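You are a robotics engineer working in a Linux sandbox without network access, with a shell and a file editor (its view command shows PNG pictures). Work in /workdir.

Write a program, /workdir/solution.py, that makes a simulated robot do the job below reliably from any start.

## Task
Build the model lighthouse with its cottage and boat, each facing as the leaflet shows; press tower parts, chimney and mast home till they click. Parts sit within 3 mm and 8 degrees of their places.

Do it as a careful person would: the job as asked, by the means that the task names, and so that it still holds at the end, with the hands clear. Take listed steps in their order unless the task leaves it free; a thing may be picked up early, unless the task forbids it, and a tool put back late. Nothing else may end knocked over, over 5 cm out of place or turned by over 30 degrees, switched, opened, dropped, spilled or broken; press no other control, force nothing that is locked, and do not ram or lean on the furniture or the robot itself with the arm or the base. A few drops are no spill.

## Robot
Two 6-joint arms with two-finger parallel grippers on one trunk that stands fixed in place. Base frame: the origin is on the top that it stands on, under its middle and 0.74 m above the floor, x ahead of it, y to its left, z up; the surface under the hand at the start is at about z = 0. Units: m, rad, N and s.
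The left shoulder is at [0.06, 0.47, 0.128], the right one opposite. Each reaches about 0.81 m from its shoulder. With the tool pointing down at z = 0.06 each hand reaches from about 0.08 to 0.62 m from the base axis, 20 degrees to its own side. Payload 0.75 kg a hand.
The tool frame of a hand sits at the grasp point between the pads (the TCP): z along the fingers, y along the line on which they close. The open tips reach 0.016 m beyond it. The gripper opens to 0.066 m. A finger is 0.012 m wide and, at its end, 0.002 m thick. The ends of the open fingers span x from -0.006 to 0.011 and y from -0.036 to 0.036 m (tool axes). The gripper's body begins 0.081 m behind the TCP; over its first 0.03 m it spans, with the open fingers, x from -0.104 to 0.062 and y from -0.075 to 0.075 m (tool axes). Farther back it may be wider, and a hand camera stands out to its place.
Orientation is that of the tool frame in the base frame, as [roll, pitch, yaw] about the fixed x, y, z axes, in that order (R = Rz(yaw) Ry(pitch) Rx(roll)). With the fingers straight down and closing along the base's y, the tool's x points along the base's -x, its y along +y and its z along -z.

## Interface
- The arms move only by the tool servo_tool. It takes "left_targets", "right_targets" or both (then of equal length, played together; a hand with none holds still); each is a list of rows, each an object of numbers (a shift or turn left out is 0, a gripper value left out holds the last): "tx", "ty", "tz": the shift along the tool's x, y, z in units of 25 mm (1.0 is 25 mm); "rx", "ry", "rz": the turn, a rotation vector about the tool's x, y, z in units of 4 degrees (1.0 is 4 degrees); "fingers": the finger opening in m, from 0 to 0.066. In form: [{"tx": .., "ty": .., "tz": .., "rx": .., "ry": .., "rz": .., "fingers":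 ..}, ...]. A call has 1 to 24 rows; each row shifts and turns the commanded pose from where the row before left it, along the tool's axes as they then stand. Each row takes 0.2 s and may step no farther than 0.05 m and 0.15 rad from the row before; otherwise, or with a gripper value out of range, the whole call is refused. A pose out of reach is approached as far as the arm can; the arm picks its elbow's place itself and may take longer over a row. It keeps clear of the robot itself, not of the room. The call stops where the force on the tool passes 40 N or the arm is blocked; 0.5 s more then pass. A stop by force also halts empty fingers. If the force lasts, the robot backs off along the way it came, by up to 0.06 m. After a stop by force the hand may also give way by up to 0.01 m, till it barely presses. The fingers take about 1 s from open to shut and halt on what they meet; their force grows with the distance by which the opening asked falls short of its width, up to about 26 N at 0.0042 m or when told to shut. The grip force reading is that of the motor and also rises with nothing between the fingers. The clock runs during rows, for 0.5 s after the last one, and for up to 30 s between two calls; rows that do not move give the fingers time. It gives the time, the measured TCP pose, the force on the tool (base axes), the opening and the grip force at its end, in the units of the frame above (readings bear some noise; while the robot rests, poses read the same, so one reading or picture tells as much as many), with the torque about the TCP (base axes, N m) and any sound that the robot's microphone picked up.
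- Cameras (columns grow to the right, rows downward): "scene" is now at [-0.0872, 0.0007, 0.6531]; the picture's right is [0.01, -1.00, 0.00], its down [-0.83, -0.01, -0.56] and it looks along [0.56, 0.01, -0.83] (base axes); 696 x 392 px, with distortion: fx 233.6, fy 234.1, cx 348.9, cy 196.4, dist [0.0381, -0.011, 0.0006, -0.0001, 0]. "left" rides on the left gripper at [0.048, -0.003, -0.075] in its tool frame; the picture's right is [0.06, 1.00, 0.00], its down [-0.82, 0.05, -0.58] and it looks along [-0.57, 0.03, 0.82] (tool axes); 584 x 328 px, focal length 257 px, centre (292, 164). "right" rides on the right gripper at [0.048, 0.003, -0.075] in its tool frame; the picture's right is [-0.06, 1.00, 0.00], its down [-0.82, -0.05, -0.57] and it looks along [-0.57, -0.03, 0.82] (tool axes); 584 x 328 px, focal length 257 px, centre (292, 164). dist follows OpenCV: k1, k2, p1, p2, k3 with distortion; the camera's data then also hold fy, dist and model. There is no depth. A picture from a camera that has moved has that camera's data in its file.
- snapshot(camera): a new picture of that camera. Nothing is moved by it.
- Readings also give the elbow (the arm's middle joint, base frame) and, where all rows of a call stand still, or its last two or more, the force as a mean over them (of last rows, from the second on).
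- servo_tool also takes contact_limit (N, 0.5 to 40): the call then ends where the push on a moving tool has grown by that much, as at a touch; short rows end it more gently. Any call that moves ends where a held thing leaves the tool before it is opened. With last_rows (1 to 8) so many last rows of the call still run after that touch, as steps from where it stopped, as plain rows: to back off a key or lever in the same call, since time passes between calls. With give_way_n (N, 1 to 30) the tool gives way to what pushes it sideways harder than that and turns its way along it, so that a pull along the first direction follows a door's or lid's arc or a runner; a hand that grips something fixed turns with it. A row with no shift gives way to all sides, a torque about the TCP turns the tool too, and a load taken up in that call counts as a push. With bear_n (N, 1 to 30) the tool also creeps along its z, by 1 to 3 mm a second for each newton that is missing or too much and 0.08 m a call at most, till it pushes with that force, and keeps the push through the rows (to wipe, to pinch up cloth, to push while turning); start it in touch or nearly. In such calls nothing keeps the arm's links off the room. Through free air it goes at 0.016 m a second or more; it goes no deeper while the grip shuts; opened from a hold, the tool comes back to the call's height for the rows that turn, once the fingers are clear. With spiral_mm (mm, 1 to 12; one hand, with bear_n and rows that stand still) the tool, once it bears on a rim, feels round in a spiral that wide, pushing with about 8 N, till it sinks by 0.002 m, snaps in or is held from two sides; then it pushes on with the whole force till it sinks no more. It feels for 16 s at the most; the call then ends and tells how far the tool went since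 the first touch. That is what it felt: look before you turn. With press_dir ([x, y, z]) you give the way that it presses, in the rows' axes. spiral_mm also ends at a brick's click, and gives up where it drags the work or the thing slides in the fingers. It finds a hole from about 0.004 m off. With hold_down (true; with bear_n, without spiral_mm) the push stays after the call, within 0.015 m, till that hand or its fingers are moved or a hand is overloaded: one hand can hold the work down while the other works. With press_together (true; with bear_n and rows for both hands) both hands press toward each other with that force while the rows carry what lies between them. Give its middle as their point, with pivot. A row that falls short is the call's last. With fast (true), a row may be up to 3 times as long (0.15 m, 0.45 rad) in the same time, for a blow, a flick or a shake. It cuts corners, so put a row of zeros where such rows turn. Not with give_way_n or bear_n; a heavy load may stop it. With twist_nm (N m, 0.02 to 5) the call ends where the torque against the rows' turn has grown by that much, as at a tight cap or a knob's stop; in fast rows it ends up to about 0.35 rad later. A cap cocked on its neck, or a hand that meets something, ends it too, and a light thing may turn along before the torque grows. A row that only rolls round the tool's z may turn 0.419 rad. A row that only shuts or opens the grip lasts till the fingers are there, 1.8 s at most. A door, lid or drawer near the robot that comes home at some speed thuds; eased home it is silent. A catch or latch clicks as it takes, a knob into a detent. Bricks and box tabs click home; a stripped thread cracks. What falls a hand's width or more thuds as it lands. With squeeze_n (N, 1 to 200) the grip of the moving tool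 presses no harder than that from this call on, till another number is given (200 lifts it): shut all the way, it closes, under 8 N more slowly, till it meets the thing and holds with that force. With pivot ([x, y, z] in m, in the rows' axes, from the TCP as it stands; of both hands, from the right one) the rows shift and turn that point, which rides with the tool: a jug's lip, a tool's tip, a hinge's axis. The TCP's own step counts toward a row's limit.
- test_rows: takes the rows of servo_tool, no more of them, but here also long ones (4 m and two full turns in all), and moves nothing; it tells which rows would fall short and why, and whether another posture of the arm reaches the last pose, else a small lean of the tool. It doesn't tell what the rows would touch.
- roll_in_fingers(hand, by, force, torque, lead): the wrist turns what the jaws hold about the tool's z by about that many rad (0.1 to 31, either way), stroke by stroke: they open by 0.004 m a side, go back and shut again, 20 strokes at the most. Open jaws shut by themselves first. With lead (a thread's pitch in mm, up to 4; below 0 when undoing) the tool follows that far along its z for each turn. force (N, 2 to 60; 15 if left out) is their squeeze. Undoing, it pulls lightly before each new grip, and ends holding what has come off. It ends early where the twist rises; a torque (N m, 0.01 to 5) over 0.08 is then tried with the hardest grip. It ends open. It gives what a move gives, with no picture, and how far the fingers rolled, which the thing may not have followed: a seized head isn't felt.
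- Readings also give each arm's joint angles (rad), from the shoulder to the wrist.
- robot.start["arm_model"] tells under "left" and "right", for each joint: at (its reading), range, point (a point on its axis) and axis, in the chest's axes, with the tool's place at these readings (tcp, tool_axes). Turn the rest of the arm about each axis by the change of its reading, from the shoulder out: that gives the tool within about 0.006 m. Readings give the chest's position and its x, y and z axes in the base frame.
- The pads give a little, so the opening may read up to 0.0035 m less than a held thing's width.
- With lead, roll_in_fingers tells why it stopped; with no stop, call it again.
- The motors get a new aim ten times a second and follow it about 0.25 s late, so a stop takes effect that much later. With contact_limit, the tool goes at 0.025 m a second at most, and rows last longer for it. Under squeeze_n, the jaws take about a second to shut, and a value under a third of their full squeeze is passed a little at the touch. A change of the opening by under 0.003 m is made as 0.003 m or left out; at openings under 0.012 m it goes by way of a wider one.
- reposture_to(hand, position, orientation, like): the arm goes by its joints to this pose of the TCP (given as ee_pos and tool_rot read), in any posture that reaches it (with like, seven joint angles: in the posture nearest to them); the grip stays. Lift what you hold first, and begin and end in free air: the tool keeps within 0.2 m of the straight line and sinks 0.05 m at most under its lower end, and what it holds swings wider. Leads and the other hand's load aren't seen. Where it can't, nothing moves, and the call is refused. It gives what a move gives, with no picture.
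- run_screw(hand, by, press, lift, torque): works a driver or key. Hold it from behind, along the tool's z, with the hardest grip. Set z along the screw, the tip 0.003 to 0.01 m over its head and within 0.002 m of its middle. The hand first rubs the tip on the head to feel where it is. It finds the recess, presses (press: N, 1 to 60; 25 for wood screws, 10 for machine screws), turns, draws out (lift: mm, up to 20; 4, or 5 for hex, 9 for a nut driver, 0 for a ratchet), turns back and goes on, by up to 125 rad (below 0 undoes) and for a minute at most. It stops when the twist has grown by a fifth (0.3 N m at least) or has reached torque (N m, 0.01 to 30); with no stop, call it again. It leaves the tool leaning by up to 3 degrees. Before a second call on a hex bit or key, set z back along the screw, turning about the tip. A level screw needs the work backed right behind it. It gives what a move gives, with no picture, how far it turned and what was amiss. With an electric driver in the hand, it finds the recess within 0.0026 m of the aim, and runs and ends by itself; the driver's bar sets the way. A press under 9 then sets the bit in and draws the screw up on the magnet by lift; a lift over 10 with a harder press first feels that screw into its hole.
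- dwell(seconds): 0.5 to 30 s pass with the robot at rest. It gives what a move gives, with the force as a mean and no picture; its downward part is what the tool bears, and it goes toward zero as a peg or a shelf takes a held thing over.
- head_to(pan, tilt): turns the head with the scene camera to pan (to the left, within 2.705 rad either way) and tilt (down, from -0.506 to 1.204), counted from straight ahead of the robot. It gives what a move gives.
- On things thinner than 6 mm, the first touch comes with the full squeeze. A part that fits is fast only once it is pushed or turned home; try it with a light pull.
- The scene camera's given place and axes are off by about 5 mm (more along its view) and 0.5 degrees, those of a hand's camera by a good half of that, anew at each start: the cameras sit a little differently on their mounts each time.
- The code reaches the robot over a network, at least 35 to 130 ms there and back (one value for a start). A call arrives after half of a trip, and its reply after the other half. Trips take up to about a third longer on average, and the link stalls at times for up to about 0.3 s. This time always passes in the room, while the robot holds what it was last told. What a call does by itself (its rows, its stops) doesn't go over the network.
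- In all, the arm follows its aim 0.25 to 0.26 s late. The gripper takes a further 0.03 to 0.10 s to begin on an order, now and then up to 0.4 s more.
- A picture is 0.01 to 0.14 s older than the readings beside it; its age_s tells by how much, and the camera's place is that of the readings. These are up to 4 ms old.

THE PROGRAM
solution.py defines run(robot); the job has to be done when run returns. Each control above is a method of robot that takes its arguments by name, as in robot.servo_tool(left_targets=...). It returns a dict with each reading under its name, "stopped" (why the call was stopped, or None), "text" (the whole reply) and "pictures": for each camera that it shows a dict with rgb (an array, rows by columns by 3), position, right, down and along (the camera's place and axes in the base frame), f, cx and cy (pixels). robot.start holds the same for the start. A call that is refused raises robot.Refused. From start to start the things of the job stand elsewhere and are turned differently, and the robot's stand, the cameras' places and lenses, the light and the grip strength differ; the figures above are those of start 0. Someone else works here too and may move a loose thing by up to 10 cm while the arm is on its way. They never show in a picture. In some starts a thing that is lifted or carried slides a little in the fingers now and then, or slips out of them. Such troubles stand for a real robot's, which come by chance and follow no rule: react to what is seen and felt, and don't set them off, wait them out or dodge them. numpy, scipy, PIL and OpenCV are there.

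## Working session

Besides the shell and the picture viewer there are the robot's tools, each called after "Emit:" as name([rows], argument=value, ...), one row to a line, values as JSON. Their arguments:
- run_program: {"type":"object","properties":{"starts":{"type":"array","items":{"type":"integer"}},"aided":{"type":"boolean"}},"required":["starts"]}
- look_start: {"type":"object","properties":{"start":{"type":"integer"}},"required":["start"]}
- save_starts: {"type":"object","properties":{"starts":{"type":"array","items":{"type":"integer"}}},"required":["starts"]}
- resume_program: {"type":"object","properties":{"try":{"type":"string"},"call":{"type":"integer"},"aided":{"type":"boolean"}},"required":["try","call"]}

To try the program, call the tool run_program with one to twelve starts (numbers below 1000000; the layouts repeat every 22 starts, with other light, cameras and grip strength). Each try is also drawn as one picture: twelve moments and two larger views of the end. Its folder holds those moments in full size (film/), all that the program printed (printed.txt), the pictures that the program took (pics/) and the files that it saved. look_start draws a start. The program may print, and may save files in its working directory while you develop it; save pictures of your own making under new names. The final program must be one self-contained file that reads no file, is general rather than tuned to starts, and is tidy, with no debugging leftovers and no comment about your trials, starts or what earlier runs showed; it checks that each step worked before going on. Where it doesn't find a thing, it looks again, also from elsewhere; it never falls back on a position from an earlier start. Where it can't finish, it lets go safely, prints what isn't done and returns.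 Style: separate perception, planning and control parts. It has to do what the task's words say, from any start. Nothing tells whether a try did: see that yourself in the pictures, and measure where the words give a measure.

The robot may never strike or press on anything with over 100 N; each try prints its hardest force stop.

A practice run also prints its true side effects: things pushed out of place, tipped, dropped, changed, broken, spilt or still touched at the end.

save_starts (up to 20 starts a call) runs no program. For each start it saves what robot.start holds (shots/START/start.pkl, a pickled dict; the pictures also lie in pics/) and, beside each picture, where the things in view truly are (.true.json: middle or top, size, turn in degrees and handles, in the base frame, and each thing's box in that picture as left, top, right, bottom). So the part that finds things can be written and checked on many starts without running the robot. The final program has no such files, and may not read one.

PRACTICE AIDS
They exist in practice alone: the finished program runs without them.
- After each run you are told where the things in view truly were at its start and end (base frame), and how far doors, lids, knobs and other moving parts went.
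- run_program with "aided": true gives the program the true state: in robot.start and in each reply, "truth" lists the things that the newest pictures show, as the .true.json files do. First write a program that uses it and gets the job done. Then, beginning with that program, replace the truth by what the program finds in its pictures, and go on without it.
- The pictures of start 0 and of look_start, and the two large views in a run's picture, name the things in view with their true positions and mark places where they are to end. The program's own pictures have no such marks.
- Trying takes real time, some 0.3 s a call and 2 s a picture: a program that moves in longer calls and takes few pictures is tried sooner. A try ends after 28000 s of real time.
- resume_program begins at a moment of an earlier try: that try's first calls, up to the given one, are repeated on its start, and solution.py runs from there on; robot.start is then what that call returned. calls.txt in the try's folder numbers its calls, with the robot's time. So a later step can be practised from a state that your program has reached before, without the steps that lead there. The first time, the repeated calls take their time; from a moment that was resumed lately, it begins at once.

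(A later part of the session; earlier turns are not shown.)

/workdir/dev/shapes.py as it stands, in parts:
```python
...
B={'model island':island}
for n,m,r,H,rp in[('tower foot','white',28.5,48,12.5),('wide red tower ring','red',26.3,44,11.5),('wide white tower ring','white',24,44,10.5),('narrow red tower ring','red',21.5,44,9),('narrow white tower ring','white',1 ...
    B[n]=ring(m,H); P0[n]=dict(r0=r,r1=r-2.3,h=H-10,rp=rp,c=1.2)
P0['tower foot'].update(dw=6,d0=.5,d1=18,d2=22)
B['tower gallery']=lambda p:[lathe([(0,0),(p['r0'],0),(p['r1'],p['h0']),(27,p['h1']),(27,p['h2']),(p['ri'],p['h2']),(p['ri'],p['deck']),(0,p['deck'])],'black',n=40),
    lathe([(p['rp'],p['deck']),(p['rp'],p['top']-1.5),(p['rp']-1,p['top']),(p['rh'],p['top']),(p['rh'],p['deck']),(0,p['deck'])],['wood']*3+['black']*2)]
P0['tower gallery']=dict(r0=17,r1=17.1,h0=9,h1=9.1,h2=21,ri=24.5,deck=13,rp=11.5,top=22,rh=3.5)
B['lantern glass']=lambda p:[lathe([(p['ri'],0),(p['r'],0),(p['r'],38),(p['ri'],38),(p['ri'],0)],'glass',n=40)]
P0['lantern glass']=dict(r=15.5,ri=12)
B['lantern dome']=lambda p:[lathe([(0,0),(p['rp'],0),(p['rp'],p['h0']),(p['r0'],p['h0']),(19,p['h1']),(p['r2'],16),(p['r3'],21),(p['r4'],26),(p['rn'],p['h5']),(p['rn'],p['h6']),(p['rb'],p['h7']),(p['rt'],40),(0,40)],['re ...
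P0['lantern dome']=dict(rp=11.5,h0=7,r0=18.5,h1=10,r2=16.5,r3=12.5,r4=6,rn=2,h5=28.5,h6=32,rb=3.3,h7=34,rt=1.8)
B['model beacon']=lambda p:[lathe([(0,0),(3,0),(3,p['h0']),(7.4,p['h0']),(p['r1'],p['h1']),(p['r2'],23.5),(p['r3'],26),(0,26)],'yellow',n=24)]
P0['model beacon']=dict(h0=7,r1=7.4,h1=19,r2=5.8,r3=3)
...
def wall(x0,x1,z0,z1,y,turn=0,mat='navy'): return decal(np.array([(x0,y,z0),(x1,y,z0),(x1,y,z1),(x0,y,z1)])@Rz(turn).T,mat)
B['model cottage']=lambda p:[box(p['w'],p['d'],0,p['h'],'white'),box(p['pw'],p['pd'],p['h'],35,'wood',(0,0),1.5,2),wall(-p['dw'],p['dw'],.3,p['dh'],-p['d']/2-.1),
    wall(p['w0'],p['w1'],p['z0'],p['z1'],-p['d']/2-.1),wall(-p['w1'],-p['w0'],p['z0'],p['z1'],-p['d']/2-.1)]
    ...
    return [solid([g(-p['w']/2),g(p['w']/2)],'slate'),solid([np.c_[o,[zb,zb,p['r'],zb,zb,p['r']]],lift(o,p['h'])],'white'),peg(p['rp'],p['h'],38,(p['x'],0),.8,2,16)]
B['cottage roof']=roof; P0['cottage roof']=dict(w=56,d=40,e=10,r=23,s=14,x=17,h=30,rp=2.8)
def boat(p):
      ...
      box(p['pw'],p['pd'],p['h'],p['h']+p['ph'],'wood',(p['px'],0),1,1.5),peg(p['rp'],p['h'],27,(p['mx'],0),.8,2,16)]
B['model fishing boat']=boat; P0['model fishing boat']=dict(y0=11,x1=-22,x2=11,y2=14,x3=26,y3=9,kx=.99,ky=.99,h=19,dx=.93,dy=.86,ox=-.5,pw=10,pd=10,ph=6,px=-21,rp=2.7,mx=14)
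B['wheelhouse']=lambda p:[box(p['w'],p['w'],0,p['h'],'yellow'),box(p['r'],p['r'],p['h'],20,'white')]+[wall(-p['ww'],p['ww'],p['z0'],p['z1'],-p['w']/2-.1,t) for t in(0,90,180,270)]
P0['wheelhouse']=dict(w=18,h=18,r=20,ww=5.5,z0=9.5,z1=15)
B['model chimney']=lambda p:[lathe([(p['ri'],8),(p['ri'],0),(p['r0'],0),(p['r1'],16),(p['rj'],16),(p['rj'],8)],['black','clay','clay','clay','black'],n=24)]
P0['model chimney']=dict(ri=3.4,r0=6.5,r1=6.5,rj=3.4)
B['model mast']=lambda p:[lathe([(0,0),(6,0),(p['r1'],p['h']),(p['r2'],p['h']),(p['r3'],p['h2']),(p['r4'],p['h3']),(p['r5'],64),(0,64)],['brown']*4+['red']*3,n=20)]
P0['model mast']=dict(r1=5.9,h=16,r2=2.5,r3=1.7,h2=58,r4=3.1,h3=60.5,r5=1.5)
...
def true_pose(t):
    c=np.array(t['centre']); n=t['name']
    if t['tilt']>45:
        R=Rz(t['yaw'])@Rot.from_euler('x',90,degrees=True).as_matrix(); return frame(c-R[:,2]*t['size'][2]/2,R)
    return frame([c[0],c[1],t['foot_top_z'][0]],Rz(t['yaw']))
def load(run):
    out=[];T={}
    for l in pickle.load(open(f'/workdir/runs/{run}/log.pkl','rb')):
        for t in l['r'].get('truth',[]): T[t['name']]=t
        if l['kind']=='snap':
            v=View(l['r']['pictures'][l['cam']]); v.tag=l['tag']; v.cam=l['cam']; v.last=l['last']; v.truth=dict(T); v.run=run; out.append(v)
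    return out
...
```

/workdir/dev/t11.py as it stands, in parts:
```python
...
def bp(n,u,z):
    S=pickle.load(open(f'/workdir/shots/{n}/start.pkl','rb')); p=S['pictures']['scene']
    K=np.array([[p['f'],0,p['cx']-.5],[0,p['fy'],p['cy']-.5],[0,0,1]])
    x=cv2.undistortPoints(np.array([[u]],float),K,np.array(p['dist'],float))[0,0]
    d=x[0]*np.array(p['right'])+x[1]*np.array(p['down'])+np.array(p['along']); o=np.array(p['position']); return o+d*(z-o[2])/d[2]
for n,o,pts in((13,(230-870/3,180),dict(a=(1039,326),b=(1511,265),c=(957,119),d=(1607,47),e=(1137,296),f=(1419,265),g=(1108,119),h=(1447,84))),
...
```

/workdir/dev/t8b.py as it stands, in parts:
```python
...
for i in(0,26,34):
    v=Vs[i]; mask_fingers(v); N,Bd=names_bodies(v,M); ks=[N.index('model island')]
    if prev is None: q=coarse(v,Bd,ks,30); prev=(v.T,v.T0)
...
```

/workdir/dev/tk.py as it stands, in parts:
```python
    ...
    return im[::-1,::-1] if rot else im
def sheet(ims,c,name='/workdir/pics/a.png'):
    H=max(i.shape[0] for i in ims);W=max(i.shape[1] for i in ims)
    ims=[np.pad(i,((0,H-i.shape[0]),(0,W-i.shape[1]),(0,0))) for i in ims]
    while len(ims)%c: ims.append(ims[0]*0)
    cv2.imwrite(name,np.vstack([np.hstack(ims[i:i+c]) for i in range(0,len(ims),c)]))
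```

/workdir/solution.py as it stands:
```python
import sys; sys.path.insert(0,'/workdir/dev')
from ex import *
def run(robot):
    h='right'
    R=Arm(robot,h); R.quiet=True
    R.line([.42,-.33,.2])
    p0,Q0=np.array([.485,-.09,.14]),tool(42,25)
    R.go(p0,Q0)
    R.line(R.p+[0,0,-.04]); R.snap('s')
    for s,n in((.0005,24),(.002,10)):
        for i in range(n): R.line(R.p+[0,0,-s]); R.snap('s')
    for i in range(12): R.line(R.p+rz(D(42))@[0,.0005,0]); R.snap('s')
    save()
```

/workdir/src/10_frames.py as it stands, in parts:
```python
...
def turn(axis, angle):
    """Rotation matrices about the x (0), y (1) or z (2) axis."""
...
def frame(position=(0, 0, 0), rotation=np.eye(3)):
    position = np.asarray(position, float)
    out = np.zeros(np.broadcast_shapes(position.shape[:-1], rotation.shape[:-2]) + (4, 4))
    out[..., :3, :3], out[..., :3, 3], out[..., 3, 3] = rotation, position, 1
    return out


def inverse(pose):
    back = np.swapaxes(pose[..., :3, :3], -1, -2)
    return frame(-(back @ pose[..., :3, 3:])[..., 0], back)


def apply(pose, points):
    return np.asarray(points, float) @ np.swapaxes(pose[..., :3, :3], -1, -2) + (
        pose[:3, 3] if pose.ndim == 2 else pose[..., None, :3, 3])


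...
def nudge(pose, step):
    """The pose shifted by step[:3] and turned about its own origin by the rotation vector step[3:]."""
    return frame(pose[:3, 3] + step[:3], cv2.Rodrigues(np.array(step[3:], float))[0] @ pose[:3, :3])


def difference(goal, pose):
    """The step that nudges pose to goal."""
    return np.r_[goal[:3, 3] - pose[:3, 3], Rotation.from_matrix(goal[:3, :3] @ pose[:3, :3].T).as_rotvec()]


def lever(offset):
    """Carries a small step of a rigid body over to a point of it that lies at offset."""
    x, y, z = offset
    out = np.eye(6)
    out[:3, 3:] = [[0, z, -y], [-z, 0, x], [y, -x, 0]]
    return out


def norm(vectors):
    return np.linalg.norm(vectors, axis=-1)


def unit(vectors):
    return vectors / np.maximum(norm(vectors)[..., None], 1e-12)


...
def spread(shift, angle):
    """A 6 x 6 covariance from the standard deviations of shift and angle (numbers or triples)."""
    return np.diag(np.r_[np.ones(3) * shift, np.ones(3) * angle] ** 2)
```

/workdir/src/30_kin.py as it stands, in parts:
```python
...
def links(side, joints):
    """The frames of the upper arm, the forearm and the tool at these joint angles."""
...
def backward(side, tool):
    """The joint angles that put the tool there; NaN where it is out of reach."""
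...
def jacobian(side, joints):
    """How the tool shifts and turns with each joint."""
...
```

```bash
cd /workdir && cat > src/20_shapes.py <<'E'
# ======================================================================================
# Geometry: shapes (millimetres)
# ======================================================================================

MATERIALS = ("none", "white", "wood", "red", "black", "glass", "yellow", "brass", "slate", "teal", "brown", "clay",
             "navy", "sea", "rock", "stone", "tray", "finger", "table", "card")


def loft(rings, materials):
    """A surface through rings of equally many points, as corners, triangles and their materials."""
    count = len(rings[0])
    if isinstance(materials, str):
        materials = [materials] * (len(rings) - 1)
    a = (np.arange(len(materials))[:, None] * count + np.arange(count)).ravel()
    b = a - a % count + (a + 1) % count
    paint = np.repeat([MATERIALS.index(name) for name in materials], count)
    return np.vstack(rings), np.r_[np.c_[a, b, b + count], np.c_[a, b + count, a + count]], np.r_[paint, paint]


def level(outline, z):
    return np.c_[np.asarray(outline, float), np.full(len(outline), z)]


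def lathe(profile, materials, at=(0, 0), count=36):
    angles = np.arange(count) * 2 * np.pi / count
    return loft([level(np.c_[np.cos(angles), np.sin(angles)] * radius + at, z) for radius, z in profile], materials)


def hub(ring):
    return np.tile(np.mean(ring, 0), (len(ring), 1))


def closed(rings, material):
    return loft([hub(rings[0]), *rings, hub(rings[-1])], material)


def rectangle(width, depth, at=(0, 0)):
    return np.array([(-width, -depth), (width, -depth), (width, depth), (-width, depth)]) / 2 + at


def rounded(width, depth, radius):
    angles = (np.arange(4)[:, None] + np.linspace(0, 1, 5)) * np.pi / 2
    corners = np.array([(1, 1), (-1, 1), (-1, -1), (1, -1)])[:, None] * (width / 2 - radius, depth / 2 - radius)
    return (np.stack([np.cos(angles), np.sin(angles)], -1) * radius + corners).reshape(-1, 2)


def inset(outline, by):
    along = unit(np.roll(outline, -1, 0) - outline)
    inward = np.c_[-along[:, 1], along[:, 0]]
    mitre = inward + np.roll(inward, 1, 0)
    return outline + by * mitre / (mitre * inward).sum(1, keepdims=True)


def prism(outline, low, high, material, chamfer=0.0, drop=None):
    outline, drop = np.asarray(outline, float), chamfer if drop is None else drop
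    return closed([level(outline, low), level(outline, high - drop), level(inset(outline, chamfer), high)], material)


def round_peg(radius, low, high, at=(0, 0), count=32):
    return lathe([(0, low), (radius, low), (radius, high - 2), (radius - 1, high), (0, high)], "wood", at, count)


def square_peg(width, depth, low, high, at=(0, 0)):
    return prism(rectangle(width, depth, at), low, high, "wood", 1.3, 1.9)


def pane(left, right, low, high, y, quarter=0, y_high=None):
    """A painted door or window on the wall that faces -y, turned by so many quarters."""
    y_high = y if y_high is None else y_high
    ring = np.array([(left, y, low), (right, y, low), (right, y_high, high), (left, y_high, high)])
    ring = ring @ turn(2, quarter * np.pi / 2).T
    return loft([ring, hub(ring)], "navy")


class Mesh:
    """Triangles, and the edges among them that can show in a picture."""

    def __init__(self, pieces):
        corners, faces, paints, offset = [], [], [], 0
        for points, triangles, paint in pieces:
            _, first, same = np.unique(np.round(points, 6) + 0.0, axis=0, return_index=True, return_inverse=True)
            corners.append(points * MM)
            faces.append(first[same.ravel()][triangles] + offset)
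            paints.append(paint)
            offset += len(points)
        self.corners, faces = np.vstack(corners), np.vstack(faces)
        a, b, c = self.corners[faces.T]
        normals = np.cross(b - a, c - a)
        real = norm(normals) > 1e-12
        self.faces, self.normals, self.paint = faces[real], unit(normals[real]), np.concatenate(paints)[real]
        beside = {}
        for index, face in enumerate(self.faces):
            for pair in zip(face, np.roll(face, 1)):
                beside.setdefault((min(pair), max(pair)), []).append(index)
        sides = np.array([(faces[0], faces[-1]) for faces in beside.values()])
        flatness = (self.normals[sides[:, 0]] * self.normals[sides[:, 1]]).sum(1)
        crease = (flatness < 0.55) | (np.ptp(self.paint[sides], axis=1) > 0) | (sides[:, 0] == sides[:, 1])
        keep = crease | (flatness < 0.9999)
        self.edges, self.sides, self.crease = np.array(list(beside))[keep], sides[keep], crease[keep]
        self.low, self.high = self.corners.min(0), self.corners.max(0)
        self.middle = (self.low + self.high) / 2
        self.radius = norm(self.corners - self.middle).max()


def block(width, depth, low, high, at=(0, 0), radius=0.0, pose=np.eye(4)):
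    """A collision solid: its frame, its half sizes and the radius of its upright edges."""
    middle = frame(np.array([*at, (low + high) / 2]) * MM)
    return pose @ middle, np.array([width, depth, high - low]) / 2 * MM, radius * MM


def drum(radius, low, high, at=(0, 0)):
    return block(2 * radius, 2 * radius, low, high, at, radius)


@dataclass(eq=False)
class Kind:
    """A piece of the kit: how it looks, where it goes and how it can be held."""
    name: str
    mesh: Mesh
    solids: list
    round: bool = False     # it looks the same at every turn about its axis
    on: str = None          # the piece that it goes onto
    seat: tuple = None      # its place in that piece's frame
    depth: float = 0        # how far it slides on
    clicks: bool = False
    grips: tuple = ()       # azimuth of the closing line (degrees), width, point of contact, how far behind the tips


ROCK = np.array([(-99.8, 65.6), (-113.7, 39.9), (-111.8, -5.2), (-95.8, -30.2), (-49.1, -33.4), (-22.2, -12.2),
                 (-21.3, -4.3), (29.7, -5.9), (69.6, 6.1), (79.6, 40.1), (61.6, 68.2), (-33.9, 66.5)])
SEA_TOP, ROCK_TOP, TRAY_FLOOR = 16, 30, 4
TOWER_AT, COTTAGE_AT, BOAT_AT = (-66, 18), (26, 34), (62, -43)


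def island_kind():
    sea = rectangle(240, 150)
    pieces = [closed([level(inset(sea, 2), 0), level(sea, 2), level(sea, SEA_TOP - 2), level(inset(sea, 2), SEA_TOP)], "sea"),
              loft([level(ROCK, SEA_TOP), level(ROCK, ROCK_TOP - 2), level(inset(ROCK, 1.4), ROCK_TOP),
                    level(ROCK * 0 + (-45, 25), ROCK_TOP)], "rock"),
              square_peg(22, 22, ROCK_TOP, 40, TOWER_AT), square_peg(36, 18, ROCK_TOP, 38, COTTAGE_AT),
              square_peg(26, 11, SEA_TOP, 23, BOAT_AT)]
    pieces += [prism(rectangle(23, 7.3, (-66, -36.3 - 7.3 * step)), SEA_TOP, 26 - 4 * step, "stone") for step in range(3)]
    return Kind("island", Mesh(pieces), [block(240, 150, 0, SEA_TOP), block(94, 100, 0, ROCK_TOP, (-67, 16), 22),
                                         block(130, 74, 0, ROCK_TOP, (15, 31), 15), block(23, 22, 0, 25, (-66, -43)),
                                         block(22, 22, 0, 40, TOWER_AT), block(36, 18, 0, 38, COTTAGE_AT),
                                         block(26, 11, 0, 23, BOAT_AT)])


def ring_kind(name, material, below, above, peg, on, seat, height=34, door=False):
    pieces = [lathe([(0, 0), (below, 0), (above, height), (0, height)], material, count=40),
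              round_peg(peg, height, height + 10)]
    if door:
        pieces.append(pane(-6.2, 6.2, 2, 25, -below - 0.1, y_high=-below + 1.4))
    grips = [(azimuth, below + above, (0, 0, height * 0.55), 13) for azimuth in (range(0, 360, 15) if door else [0])]
    return Kind(name, Mesh(pieces), [drum(below, 0, height / 2), drum((below + above) / 2, 0, height),
                                     drum(peg, 0, height + 10)], not door, on, seat, 10, True, tuple(grips))


def tower_kinds():
    gallery = [lathe([(0, 0), (15.5, 0), (17.1, 9), (27, 9), (27, 20.7), (23.8, 20.7), (23.8, 14), (0, 14)], "black", count=40),
               lathe([(12, 14), (12, 20.5), (11, 22), (4, 22), (4, 14), (0, 14)], ["wood"] * 3 + ["black"] * 2)]
    beacon = [lathe([(0, 0), (3, 0), (3, 7.5), (7.5, 7.5), (7.5, 19), (5.7, 23.5), (2.4, 26), (0, 26)], "yellow", count=24)]
    glass = [lathe([(12, 0), (15.6, 0), (15.6, 38), (12, 38), (12, 0)], "glass", count=40)]
    dome = [lathe([(0, 0), (11, 0), (11, 6.4), (18.5, 6.4), (19, 14), (18, 16), (15, 21), (10.5, 26), (2.4, 29.6),
                   (2.4, 35), (3.8, 35.5), (1.8, 40), (0, 40)], ["red"] * 9 + ["brass"] * 3)]
    return [
        ring_kind("foot", "white", 29, 26.6, 13.4, "island", (*TOWER_AT, ROCK_TOP), 38, door=True),
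        ring_kind("wide red ring", "red", 26.2, 24, 12.1, "foot", (0, 0, 38)),
        ring_kind("wide white ring", "white", 24.1, 21.8, 10.3, "wide red ring", (0, 0, 34)),
        ring_kind("narrow red ring", "red", 21.1, 18.9, 9.2, "wide white ring", (0, 0, 34)),
        ring_kind("narrow white ring", "white", 19.1, 17.2, 7.4, "narrow red ring", (0, 0, 34)),
        Kind("gallery", Mesh(gallery), [drum(17, 0, 22), drum(27, 9, 21)], True, "narrow white ring", (0, 0, 34), 10, True,
             ((0, 54, (0, 0, 15), 8),)),
        Kind("beacon", Mesh(beacon), [drum(3, 0, 8), drum(7.5, 7.5, 26)], True, "gallery", (0, 0, 14.5), 7.5, True,
             ((0, 15, (0, 0, 17), 5),)),
        Kind("glass", Mesh(glass), [drum(15.6, 0, 38)], True, "gallery", (0, 0, 14), 8, True, ((0, 31, (0, 0, 25), 12),)),
        Kind("dome", Mesh(dome), [drum(11, 0, 26), drum(19, 6.4, 18), drum(4, 0, 40)], True, "glass", (0, 0, 31.6), 6.4, True,
             ((0, 38, (0, 0, 11.5), 7),))]


def cottage_kinds():
    walls = [prism(rectangle(52, 34), 0, 27.5, "white"), square_peg(32, 16, 27.5, 35), pane(-4.4, 4.4, 0.3, 17.7, -17.1),
             pane(12, 20, 10.5, 19.2, -17.1), pane(-20, -12, 10.5, 19.2, -17.1)]
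    gables = [np.array([(x, -20, 0), (x, 20, 0), (x, 20, 8.5), (x, 0, 22.7), (x, -20, 8.5)]) for x in (-28, 28)]
    stack = np.array([(10, -7, 17.7), (24, -7, 17.7), (24, 0, 22.7), (24, 7, 17.7), (10, 7, 17.7), (10, 0, 22.7)])
    roof = [closed(gables, "slate"), closed([stack, level(stack[:, :2], 28.6)], "white"), round_peg(3, 28.6, 38, (17, 0), 16)]
    chimney = [lathe([(3.5, 8), (3.5, 0), (6.3, 0), (6.3, 16), (3.5, 16), (3.5, 8)], ["black"] + ["clay"] * 3 + ["black"], count=24)]
    return [
        Kind("cottage", Mesh(walls), [block(52, 34, 0, 27.5), block(32, 16, 0, 35)], False, "island", (*COTTAGE_AT, ROCK_TOP),
             8, False, tuple((azimuth, 52 if azimuth % 180 else 34, (0, 0, 17), 11) for azimuth in (0, 90, 180, 270))),
        Kind("roof", Mesh(roof), [block(56, 40, 0, 10), block(56, 20, 0, 20), block(14, 14, 0, 28.6, (17, 0)),
                                  drum(3, 0, 38, (17, 0))], False, "cottage", (0, 0, 27.5), 7.5, False,
             tuple((azimuth, 56, (0, 0, 11), 7) if azimuth % 180 else (azimuth, 40, (0, 0, 6), 4) for azimuth in (0, 90, 180, 270))),
        Kind("chimney", Mesh(chimney), [drum(6.3, 0, 16)], True, "roof", (17, 0, 28.6), 9.4, True, ((0, 12.6, (0, 0, 9), 4.5),))]


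def boat_kinds():
    side = [(-36, 11), (-22.3, 14), (9.8, 14), (26, 8)]
    plan = np.array([(x, -y) for x, y in side] + [(36, 0)] + side[::-1])
    boat = [loft([level(plan * 0, 0), level(plan, 0), level(plan, 17.5), level(plan * (0.915, 0.86) - (0.3, 0), 17.51),
                  level(plan * 0, 17.51)], ["teal"] * 3 + ["wood"]),
            square_peg(10, 10, 17.5, 24.8, (-19, 0)), round_peg(2.6, 17.5, 27, (13, 0), 16)]
    wheelhouse = [prism(rectangle(18, 18), 0, 18.5, "yellow"), prism(rectangle(20.4, 20.4), 18.5, 20, "white")]
    wheelhouse += [pane(-5.3, 5.3, 10.2, 14.8, -9.1, quarter) for quarter in range(4)]
    mast = [lathe([(0, 0), (6, 0), (6, 16), (2.5, 16), (1.8, 58.4), (3.2, 61), (1.9, 64), (0, 64)],
                  ["brown"] * 4 + ["red"] * 3, count=20)]
    return [
        Kind("boat", Mesh(boat), [block(56, 28, 0, 17.5, (-8, 0), 5), block(30, 14, 0, 17.5, (21, 0), 7),
                                  block(10, 10, 0, 24.8, (-19, 0)), drum(2.6, 0, 27, (13, 0))], False, "island",
             (*BOAT_AT, SEA_TOP), 7, False, ((0, 28, (-5, 0, 10), 7), (180, 28, (-5, 0, 10), 7))),
        Kind("wheelhouse", Mesh(wheelhouse), [block(19, 19, 0, 20)], False, "boat", (-19, 0, 17.5), 7.3, False,
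             tuple((azimuth, 18, (0, 0, 11), 6) for azimuth in (0, 90, 180, 270))),
        Kind("mast", Mesh(mast), [drum(6, 0, 16), drum(3, 0, 64)], True, "boat", (13, 0, 17.5), 9.5, True,
             ((0, 12, (0, 0, 10), 5),))]


def fixture_kinds():
    tray = [loft([level(rounded(*size), z) for *size, z in [(264, 313, 14, 0), (271, 321, 14, 6), (268, 318, 12.5, 13),
                                                           (262, 312, 10, 13), (255, 305, 8, 4), (0, 0, 0, 4)]], "tray")]
    rims = [block(8, 321, 0, 13, (x, 0)) for x in (-131.5, 131.5)] + [block(271, 8, 0, 13, (0, y)) for y in (-156.5, 156.5)]
    slope = frame((0, -0.095, 0), turn(0, -30 * DEG))
    board = prism(rectangle(420, 3), 0, 305, "card")
    leaflet = [prism(rectangle(420, 193), 0, 2, "card"), (apply(slope, board[0] * MM) / MM, *board[1:])]
    leaflet += [closed([np.array([(x + side, -92, 2), (x + side, 84, 2), (x + side, 22, 200)]) for side in (-1.5, 1.5)], "card")
                for x in (-126, 126)]
    return [Kind("tray", Mesh(tray), [block(262, 312, 0, TRAY_FLOOR), *rims]),
            Kind("leaflet", Mesh(leaflet), [block(420, 4, 0, 305, pose=slope), block(256, 110, 0, 150, (0, 30))]),
            Kind("holder", Mesh([lathe([(0, 0), (9.6, 0), (9.6, 11), (0, 11)], "wood", count=24)]), [drum(9.6, 0, 11)], True)]


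PARTS = tower_kinds() + cottage_kinds() + boat_kinds()    # in the order of the leaflet's steps
KINDS = {kind.name: kind for kind in [island_kind(), *PARTS, *fixture_kinds()]}


@lru_cache(maxsize=16)
def finger_mesh(opening):
    """Both fingers in the tool frame."""
    pieces = []
    for side in (1, -1):
        sections = [(-60, -12, 27, 2.3, 60), (-41, -8.5, 26, 1.8, 60), (-40, -8.5, 21, 1.8, 19), (16, -2, 7, 0, 1.2)]
        rings = [np.array([(far, inner, z), (near, inner, z), (near, outer, z), (far, outer, z)], float)[::side]
                 for z, far, near, inner, outer in sections]
        pieces.append(closed([(ring + (0, opening / 2 / MM, 0)) * (1, side, 1) for ring in rings], "finger"))
    return Mesh(pieces)
E
cat > src/40_vision.py <<'E'
# ======================================================================================
# Perception: pictures
# ======================================================================================

class View:
    """One picture, with the pose of its camera and the bodies (mesh, pose) that are expected in it."""

    def __init__(self, picture):
        rgb = np.asarray(picture["rgb"])
        self.focal, self.centre = picture["f"], np.array([picture["cx"], picture["cy"]]) - 0.5
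        if "dist" in picture:
            lens = np.array([[self.focal, 0, self.centre[0]], [0, picture["fy"], self.centre[1]], [0, 0, 1]])
            ideal = lens.copy()
            ideal[1, 1] = self.focal
            rgb = cv2.undistort(rgb, lens, np.array(picture["dist"], float), None, ideal)
        self.image = cv2.GaussianBlur(rgb.astype("f4"), (0, 0), 0.6)
        self.size = np.array(rgb.shape[1::-1])
        axes = np.c_[picture["right"], picture["down"], picture["along"]]
        self.pose = frame(picture["position"], Rotation.from_matrix(axes).as_matrix())
        self.usable = np.pad(np.ones(self.size[::-1] - 6, bool), 3)
        self.maps = {}

    def project(self, seen):
        """Pixels of points in the camera's frame."""
        return seen[..., :2] / np.maximum(seen[..., 2:], 1e-4) * self.focal + self.centre

    def pixels(self, points):
        return self.project(apply(inverse(self.pose), points))

    def rays(self, pixels):
        return np.concatenate([(pixels - self.centre) / self.focal, np.ones_like(pixels[..., :1])], -1)

    def lookup(self, table, pixels):
        index = np.clip(np.rint(pixels), 0, self.size - 1).astype(int)
        return table[index[..., 1], index[..., 0]]

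    def colours(self, pixels):
        pixels = pixels.astype("f4")
        return cv2.remap(self.image, pixels[..., 0], pixels[..., 1], cv2.INTER_LINEAR, borderMode=cv2.BORDER_REPLICATE)

    def slopes(self):
        """For each of eight directions, how clear an edge runs across it at each pixel (0 to 1)."""
        if "slopes" not in self.maps:
            smooth = cv2.GaussianBlur(self.image, (0, 0), 0.8)
            across, down = (cv2.Sobel(smooth, -1, *order) / 8 for order in ((1, 0), (0, 1)))
            sizes = np.array([contrast(across * np.float32(np.cos(a)) + down * np.float32(np.sin(a)), smooth)
                              for a in np.arange(8) * np.pi / 8])
            clear = np.tanh(sizes / 0.07) * (sizes / (sizes.max(0) + 1e-6)) ** 3 * self.usable
            self.maps["slopes"] = np.moveaxis(clear, 0, -1).astype("f4")
        return self.maps["slopes"]

    def cast(self, bodies, pixels):
        """Depth, index of the body and material that each pixel shows."""
        rays, to_camera = self.rays(pixels), inverse(self.pose)
        depth, which, paint = np.full(len(rays), 9.0), np.full(len(rays), -1), np.zeros(len(rays), int)
        for index, (mesh, pose) in enumerate(bodies):
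            corners, chosen = apply(to_camera @ pose, mesh.corners), np.arange(len(rays))
            if corners[:, 2].min() > 0.005:
                box = self.project(corners)
                chosen = np.flatnonzero(((pixels >= box.min(0)) & (pixels <= box.max(0))).all(1))
            if not len(chosen) or corners[:, 2].max() < 0.005:
                continue
            facing = np.flatnonzero((mesh.normals @ (to_camera @ pose)[:3, :3].T * corners[mesh.faces[:, 0]]).sum(1) < 0)
            if not len(facing):
                continue
            triangles = corners[mesh.faces[facing].T]
            walls = np.cross(triangles, np.roll(triangles, -1, 0))
            sides = rays[chosen] @ np.swapaxes(walls, 1, 2)
            volume = (walls[0] * triangles[2]).sum(1)
            hits = np.where(sides.max(0) <= 0, volume / np.minimum(sides.sum(0), -1e-20), 9.0)
            first, nearest = hits.argmin(1), hits.min(1)
            nearer = nearest < depth[chosen]
            hit = chosen[nearer]
            depth[hit], which[hit], paint[hit] = nearest[nearer], index, mesh.paint[facing[first[nearer]]]
        return depth, which, paint

    def outline(self, bodies, most=160):
        """Points on the visible edges of the first body, or None."""
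        mesh, pose = bodies[0]
        relative = inverse(self.pose) @ pose
        corners = apply(relative, mesh.corners)
        facing = ((mesh.normals @ relative[:3, :3].T * corners[mesh.faces[:, 0]]).sum(1) < 0)[mesh.sides]
        shown = np.flatnonzero(((facing[:, 0] != facing[:, 1]) | (mesh.crease & facing[:, 0]))
                               & (corners[mesh.edges][..., 2].max(1) > 0.02))
        if not len(shown):
            return None
        start, end = corners[mesh.edges[shown].T]
        lengths = norm(np.cross(unit(start), unit(end))) * self.focal
        total = np.r_[0, np.cumsum(lengths)]
        gap = np.clip(total[-1] / most / 1.5, 1.5, 9)
        marks = np.arange(gap / 2, total[-1], gap)
        edge = np.searchsorted(total, marks) - 1
        points = start[edge] + (end - start)[edge] * ((marks - total[edge]) / lengths[edge])[:, None]
        inside = (points[:, 2] > 0.02) & self.lookup(self.usable, self.project(points))
        points, edge = points[inside], edge[inside]
        pixels = self.project(points)
        normals = unit(self.project(points + unit(end - start)[edge] * 1e-4) - pixels)[:, ::-1] * (-1, 1)
        depth, which, paint = (found.reshape(3, -1) for found in self.cast(
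            bodies, np.vstack([pixels, pixels - 1.2 * normals, pixels + 1.2 * normals])))
        distinct = (paint[1] != paint[2]) | (np.abs(depth[1] - depth[2]) > 0.006) | facing[shown[edge]].all(1)
        keep = (depth[0] > points[:, 2] - 0.0008) & (which[1:] == 0).any(0) & distinct
        if keep.sum() < 8:
            return None
        off = np.abs(depth[1:] - points[:, 2])
        flip = (which[1] != 0) | ((which[2] == 0) & (off[1] < off[0]))
        return Outline(apply(inverse(relative), points[keep]), np.where(flip[:, None], -normals, normals)[keep],
                       np.where(flip, paint[2], paint[1])[keep], np.where(flip, paint[1], paint[2])[keep],
                       gap * keep.sum() / total[-1], gap)

    def find_edges(self, pixels, outline, reach):
        """For each pixel, how far along its normal the edge lies in the picture, and how clear it is."""
        steps = np.arange(-reach - 1, reach + 1.01, 0.5)
        line = pixels[:, None] + outline.normals[:, None] * steps[:, None]
        along = outline.normals[:, None, ::-1] * (1, -1)
        colours = (self.colours(line) + self.colours(line + along) + self.colours(line - along)) / 3
        strength = contrast(colours[:, 2:] - colours[:, :-2], colours[:, 1:-1])
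        peak = ((strength[:, 1:-1] >= strength[:, :-2]) & (strength[:, 1:-1] > strength[:, 2:])
                & self.lookup(self.usable, line[:, 2:-2]))
        steps = steps[2:-2]
        merit = peak * np.tanh(strength[:, 1:-1] / 0.25) * np.exp(-0.5 * (steps / (0.7 * reach)) ** 2)
        best, rows = merit.argmax(1), np.arange(len(pixels))
        before, top, after = (strength[rows, best + k] for k in range(3))
        offsets = steps[best] + 0.25 * (before - after) / np.minimum(before - 2 * top + after, -1e-6)
        weights = (merit.max(1) > 0) * np.clip((top - 0.03) / 0.1, 0, 1)
        return np.where(weights > 0, offsets, 0), weights

    def sensitivity(self, pose, points, normals):
        """How far the pixels of a body's points move along their normals when its pose is nudged."""
        arms = points @ pose[:3, :3].T
        seen = apply(inverse(self.pose), arms + pose[:3, 3])
        push = np.c_[normals, -(normals * seen[:, :2]).sum(1) / seen[:, 2]] * self.focal / seen[:, 2:]
        push = push @ self.pose[:3, :3].T
        return np.c_[push, np.cross(arms, push)]


def contrast(change, colour):
    """The size of a change of colour relative to the brightness; a change of hue counts more than one of shade."""
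    shade = (change * unit(colour + 12)).sum(-1) ** 2
    return np.sqrt(0.5 * shade + 4 * np.maximum((change ** 2).sum(-1) - shade, 0)) / (colour.mean(-1) + 30)


@dataclass
class Outline:
    points: np.ndarray      # in the body's frame
    normals: np.ndarray     # in the picture, outward
    inner: np.ndarray       # materials on both sides
    outer: np.ndarray
    share: float            # how much of the body's edges is in sight
    gap: float              # pixels from point to point


@dataclass
class Fit:
    pose: np.ndarray
    information: np.ndarray
    quality: float
    outline: Outline


def refine(view, bodies, expected, prior, reaches=(5, 3.5, 2.5, 2)):
    """Fits the first body to the edges near it; prior is the covariance of its pose about the expected one."""
    (mesh, pose), others = bodies[0], list(bodies[1:])
    stiffness = np.linalg.inv(prior)
    outline = None
    for stage, reach in enumerate(reaches):
        if stage % 2 == 0:
            outline = view.outline([(mesh, pose)] + others)
            if outline is None:
                return None
        pixels = view.pixels(apply(pose, outline.points))
        offsets, clear = view.find_edges(pixels, outline, reach)
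        goals = (pixels * outline.normals).sum(1) + offsets
        for _ in range(3):
            misses = goals - (view.pixels(apply(pose, outline.points)) * outline.normals).sum(1)
            matrix = view.sensitivity(pose, outline.points, outline.normals)
            weights = clear / (1 + (misses / (0.3 * reach)) ** 2) * min(outline.gap / 3, 1.5)
            information = matrix.T @ (matrix * weights[:, None])
            pose = nudge(pose, np.linalg.solve(information + stiffness,
                                               matrix.T @ (weights * misses) + stiffness @ difference(expected, pose)))
    return Fit(pose, information, float(np.mean(clear * np.exp(-0.5 * (misses / 0.9) ** 2))), outline)


def slide(view, pose, outline, prior, span):
    """Slides the outline over the picture; gives the best score and the pose that goes with it."""
    pick = np.linspace(0, len(outline.points) - 1, min(len(outline.points), 70)).astype(int)
    points, normals = outline.points[pick], outline.normals[pick]
    pixels = view.pixels(apply(pose, points))
    matrices = [view.sensitivity(pose, points, np.tile(axis, (len(points), 1))) for axis in np.eye(2)]
    mean = np.array([matrix.mean(0) for matrix in matrices])
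    blur = mean @ prior @ mean.T + np.eye(2)
    marks = np.arange(-span, span + 1, 2 if span > 12 else 1)
    shifts = np.stack(np.meshgrid(marks, marks), -1).reshape(-1, 2)
    distance = (shifts @ np.linalg.inv(blur) * shifts).sum(1)
    shifts, distance = shifts[distance < 16], distance[distance < 16]
    index = np.clip(np.rint(pixels).astype(int) + shifts[:, None], 0, view.size - 1)
    direction = np.rint(np.arctan2(normals[:, 1], normals[:, 0]) * 8 / np.pi).astype(int) % 8
    scores = view.slopes()[index[..., 1], index[..., 0], direction].mean(1) - 0.004 * distance
    best, matrix = scores.argmax(), np.vstack(matrices)
    step = np.linalg.solve(matrix.T @ matrix + np.linalg.inv(prior), matrix.T @ np.repeat(shifts[best], len(points)))
    return scores[best], nudge(pose, step)


def register(view, bodies, prior, outline):
    """Fits the first body, searching as widely as the prior asks."""
    mesh, expected = bodies[0]
    matrix = view.sensitivity(expected, outline.points, outline.normals)
    doubt = np.sqrt(np.percentile((matrix @ prior * matrix).sum(1), 90))
    if doubt < 1.8:
        return refine(view, bodies, expected, prior)
    moves = np.vstack([view.sensitivity(expected, outline.points, np.tile(axis, (len(matrix), 1)))
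                       for axis in np.eye(2)]).reshape(2, -1, 6)
    root = np.linalg.cholesky(prior)
    _, sizes, modes = np.linalg.svd((moves - moves.mean(1, keepdims=True)).reshape(-1, 6) @ root, full_matrices=False)
    counts = np.minimum(np.rint(sizes[:2] / np.sqrt(len(matrix)) / 1.5), 4).astype(int)
    trials = []
    for a in np.linspace(-2, 2, 2 * counts[0] + 1) * (counts[0] > 0):
        for b in np.linspace(-2, 2, 2 * counts[1] + 1) * (counts[1] > 0):
            if a * a + b * b < 6:
                pose = nudge(expected, root @ (a * modes[0] + b * modes[1]))
                trials.append(slide(view, pose, outline, prior, int(min(3.5 * doubt + 2, 70))))
    trials.sort(key=lambda trial: -trial[0])
    fits = [refine(view, [(mesh, pose)] + list(bodies[1:]), expected, prior) for _, pose in trials[:3]]
    return max(filter(None, fits), key=lambda fit: fit.quality, default=None)
E
cat > src/50_belief.py <<'E'
# ======================================================================================
# Perception: the joint estimate of arms, cameras and things
# ======================================================================================

class Belief:
    """A Kalman filter over small corrections to everything that is only roughly known."""

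    def __init__(self):
        self.covariance = np.zeros((0, 0))
        self.owners = []

    def enrol(self, owner, covariance):
        """Gives an owner its slots in the state."""
        start = len(self.covariance)
        self.covariance = np.pad(self.covariance, (0, len(covariance)))
        self.owners.append(owner)
        owner.slots = slice(start, start + len(covariance))
        self.reset(owner.slots, covariance)

    def reset(self, slots, covariance):
        self.covariance[slots] = self.covariance[:, slots] = 0
        self.covariance[slots, slots] = covariance

    def locate(self, node):
        """The pose of a node in the base frame, and how it depends on the state."""
        pose, own = node.local()
        matrix = np.zeros((6, len(self.covariance)))
        matrix[:, node.slots] = own
        if node.parent is None:
            return pose, matrix
        above, inherited = self.locate(node.parent)
        axes = above[:3, :3]
        return above @ pose, lever(axes @ pose[:3, 3]) @ inherited + np.kron(np.eye(2), axes) @ matrix

    def relative(self, node, other):
        """The pose of a node, and how its place relative to another depends on the state."""
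        pose, matrix = self.locate(node)
        if other is not None:
            base, base_matrix = self.locate(other)
            matrix = matrix - lever(pose[:3, 3] - base[:3, 3]) @ base_matrix
        return pose, matrix

    def doubt(self, node, other=None):
        matrix = self.relative(node, other)[1]
        return matrix @ self.covariance @ matrix.T

    def absorb(self, matrix, prior, step, information):
        """Takes in a fit that moved a relative pose with this prior by step."""
        gain = np.linalg.solve(prior, matrix @ self.covariance).T
        shrink = prior - np.linalg.inv(np.linalg.inv(prior) + information)
        self.covariance = self.covariance - gain @ shrink @ gain.T
        self.covariance = (self.covariance + self.covariance.T) / 2
        change = gain @ step
        for owner in self.owners:
            owner.correct(change[owner.slots])

    def attach(self, node, parent, noise):
        """Hangs a node on another parent where it stands, adding noise given in the base frame."""
        pose, matrix = self.relative(node, parent)
        above = np.eye(4) if parent is None else self.locate(parent)[0]
        back = np.kron(np.eye(2), above[:3, :3].T)
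        change = np.eye(len(self.covariance))
        change[node.slots] = back @ matrix
        self.covariance = change @ self.covariance @ change.T
        self.covariance[node.slots, node.slots] += back @ noise @ back.T
        node.parent, node.pose = parent, inverse(above) @ pose


class Node:
    """A rigid frame with a pose in its parent's frame, or in the base frame."""

    def __init__(self, belief, pose, covariance, parent=None):
        self.pose, self.parent = pose, parent
        belief.enrol(self, covariance)

    def local(self):
        return self.pose, np.eye(6)

    def correct(self, change):
        self.pose = nudge(self.pose, change)

    def placed(self):
        return self.local()[0] if self.parent is None else self.parent.placed() @ self.pose


class Thing(Node):
    def __init__(self, belief, kind, pose, covariance, parent=None):
        super().__init__(belief, pose, covariance, parent)
        self.kind, self.lost = kind, False


class Tool(Node):
    """Where an arm's tool truly is: its readings corrected by joint offsets, a shifted and tilted base,
    and a small local error that fades as the arm moves on."""

    PRIOR = np.diag(np.r_[np.array([1.5, 1.2, 1.5, 4.5, 3, 3]) * DEG, [7 * MM] * 3, [0.5 * DEG] * 2] ** 2)
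    LOCAL = spread(0.6 * MM, 0.15 * DEG)

    def __init__(self, belief, side, joints):
        self.belief, self.side, self.joints, self.parent = belief, side, joints, None
        self.errors = np.zeros(17)
        belief.enrol(self, np.pad(self.PRIOR, (0, 6)) + np.pad(self.LOCAL, (11, 0)))

    def correct(self, change):
        self.errors = self.errors + change

    def base(self):
        return nudge(frame(SHOULDER[self.side]), np.r_[self.errors[6:11], 0]) @ frame(-SHOULDER[self.side])

    def links_at(self, joints):
        base = self.base()
        upper, fore, tool = (base @ link for link in links(self.side, joints + self.errors[:6]))
        return upper, fore, frame(tool[..., :3, 3] + self.errors[11:14], cv2.Rodrigues(self.errors[14:])[0] @ tool[..., :3, :3])

    def at(self, joints):
        return self.links_at(joints)[2]

    def joints_for(self, pose):
        """The joint readings at which the tool truly has this pose."""
        pose = frame(pose[..., :3, 3] - self.errors[11:14], cv2.Rodrigues(-self.errors[14:])[0] @ pose[..., :3, :3])
        return backward(self.side, inverse(self.base()) @ pose) - self.errors[:6]

    def local(self):
        pose = self.at(self.joints)
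        return pose, np.c_[jacobian(self.side, self.joints + self.errors[:6]),
                           lever(pose[:3, 3] - SHOULDER[self.side])[:, :5], np.eye(6)]

    def note(self, joints):
        """Takes a new reading."""
        kept = np.exp(-norm((joints - self.joints) * (1, 1, 1, 0.4, 0.6, 0.3)) / 0.4)
        slots, covariance = slice(self.slots.stop - 6, self.slots.stop), self.belief.covariance
        self.joints = joints
        self.errors[11:] *= kept
        covariance[slots] *= kept
        covariance[:, slots] *= kept
        covariance[slots, slots] += (1 - kept ** 2) * self.LOCAL
E
cat > build.py <<'E'
"""python3 build.py [extra.py ...]  -> solution.py (src/*.py + extras)"""
import sys,glob
def source(extra=()):
    parts=[open(f).read().strip('\n') for f in sorted(glob.glob('/workdir/src/*.py'))+list(extra)]
    return '\n\n\n'.join(parts)+'\n'
if __name__=='__main__':
    open('/workdir/solution.py','w').write(source(sys.argv[1:]))
E
cat > dev/lib.py <<'E'
"""loads src/*.py for offline work"""
import sys,glob,pickle,json,time,os
for _f in sorted(glob.glob('/workdir/src/*.py')): exec(compile(open(_f).read(),_f,'exec'))
exec(compile(open('/workdir/dev/aid.py').read(),'/workdir/dev/aid.py','exec'))
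E
cat > dev/aid.py <<'E'
np.set_printoptions(suppress=True, precision=3, linewidth=190)
TRUE={'model island':'island','tower foot':'foot','wide red tower ring':'wide red ring','wide white tower ring':'wide white ring','narrow red tower ring':'narrow red ring','narrow white tower ring':'narrow white ring',
 'tower gallery':'gallery','model beacon':'beacon','lantern glass':'glass','lantern dome':'dome','model cottage':'cottage','cottage roof':'roof','model chimney':'chimney','model fishing boat':'boat','wheelhouse':'wheelhouse','model mast':'mast',
 'first lighthouse tray':'right tray','second lighthouse tray':'left tray','lighthouse leaflet':'leaflet'}
def true_pose(t):
    c=np.array(t['centre'])
    if t['tilt']>45:
        R=turn(2,t['yaw']*DEG)@turn(0,np.pi/2); return frame(c-R[:,2]*t['size'][2]/2,R)
    return frame([c[0],c[1],t['foot_top_z'][0]],turn(2,t['yaw']*DEG))
def draw(view,bodies,ks=None,s=2,crop=None,rot=True,gamma=.8):
    im=cv2.resize((255*(view.image[...,::-1]/255)**gamma).clip(0,255).astype('u1'),None,fx=s,fy=s,interpolation=cv2.INTER_CUBIC)
    for k in (range(len(bodies)) if ks is None else ks):
        o=view.outline([bodies[k]]+bodies[:k]+bodies[k+1:],250)
        if o is None: continue
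        for p in (view.pixels(apply(bodies[k][1],o.points))+.5)*s-.5: cv2.circle(im,(int(round(p[0]*4)),int(round(p[1]*4))),3,(0,255,0),-1,cv2.LINE_AA,2)
    if crop is not None:
        x0,y0,w,h=crop; x0=int(np.clip(x0,0,view.size[0]-w)); y0=int(np.clip(y0,0,view.size[1]-h)); im=im[int(y0*s):int(y0*s)+int(h*s),int(x0*s):int(x0*s)+int(w*s)]
    return np.ascontiguousarray(im[::-1,::-1] if rot else im)
def sheet(ims,c,name='/workdir/pics/a.png'):
    H=max(i.shape[0] for i in ims);W=max(i.shape[1] for i in ims)
    ims=[np.pad(i,((0,H-i.shape[0]),(0,W-i.shape[1]),(0,0))) for i in ims]
    while len(ims)%c: ims.append(ims[0]*0)
    cv2.imwrite(name,np.vstack([np.hstack(ims[i:i+c]) for i in range(0,len(ims),c)]))
def label(im,text):
    for k,t in enumerate(text.split('\n')): cv2.putText(im,t,(4,16+16*k),0,.5,(0,0,0),3,cv2.LINE_AA); cv2.putText(im,t,(4,16+16*k),0,.5,(0,255,255),1,cv2.LINE_AA)
    return im
def six(d): return '[%s | %s]'%(' '.join('%.1f'%v for v in d[:3]/MM),' '.join('%.1f'%v for v in d[3:]/DEG))
E
cd dev && cat > t12.py <<'E'
from lib import *
def snaps(run):
    T={}
    for l in pickle.load(open(f'/workdir/runs/{run}/log.pkl','rb')):
        for t in l['r'].get('truth',[]): T[t['name']]=t
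        if l['kind']=='snap' and l['cam']!='scene': yield l,dict(T)
def reading(r,h): return frame(r[h+'_ee_pos'],Rotation.from_euler('xyz',r[h+'_tool_rot']).as_matrix())
if __name__=='__main__':
  ims=[]
  for l,T in snaps('006_start0'):
    if l['tag']!='fingers' or l['cam']!='right': continue
    v=View(l['r']['pictures'][l['cam']]); W=reading(l['last'],l['cam']); B=[(finger_mesh(l['last'][l['cam']+'_opening']),W)]
    t=time.time(); o=v.outline(B); f=register(v,B,spread(3*MM,.3*DEG),o); print(time.time()-t,f.quality,six(difference(inverse(W)@f.pose,np.eye(4))))
    ims.append(draw(v,[(B[0][0],f.pose)],s=1.6,gamma=.55))
  sheet([ims[i] for i in(0,1,3,4)],2)
E
python3 t12.py
```

```text
0.6228048801422119 0.3244277159877716 [0.5 -1.5 1.0 | -0.7 1.0 -0.1]
0.6562788486480713 0.45767143253884135 [1.1 -0.8 0.5 | 0.5 0.5 0.3]
0.6926932334899902 0.3782387150168362 [2.4 -0.7 -2.5 | -0.9 0.5 -0.6]
0.7558455467224121 0.33678423089474896 [0.8 -0.3 1.0 | 0.4 -0.0 -0.1]
0.4077775478363037 0.3880734742967449 [0.6 -0.5 0.8 | -0.0 0.6 0.0]
```

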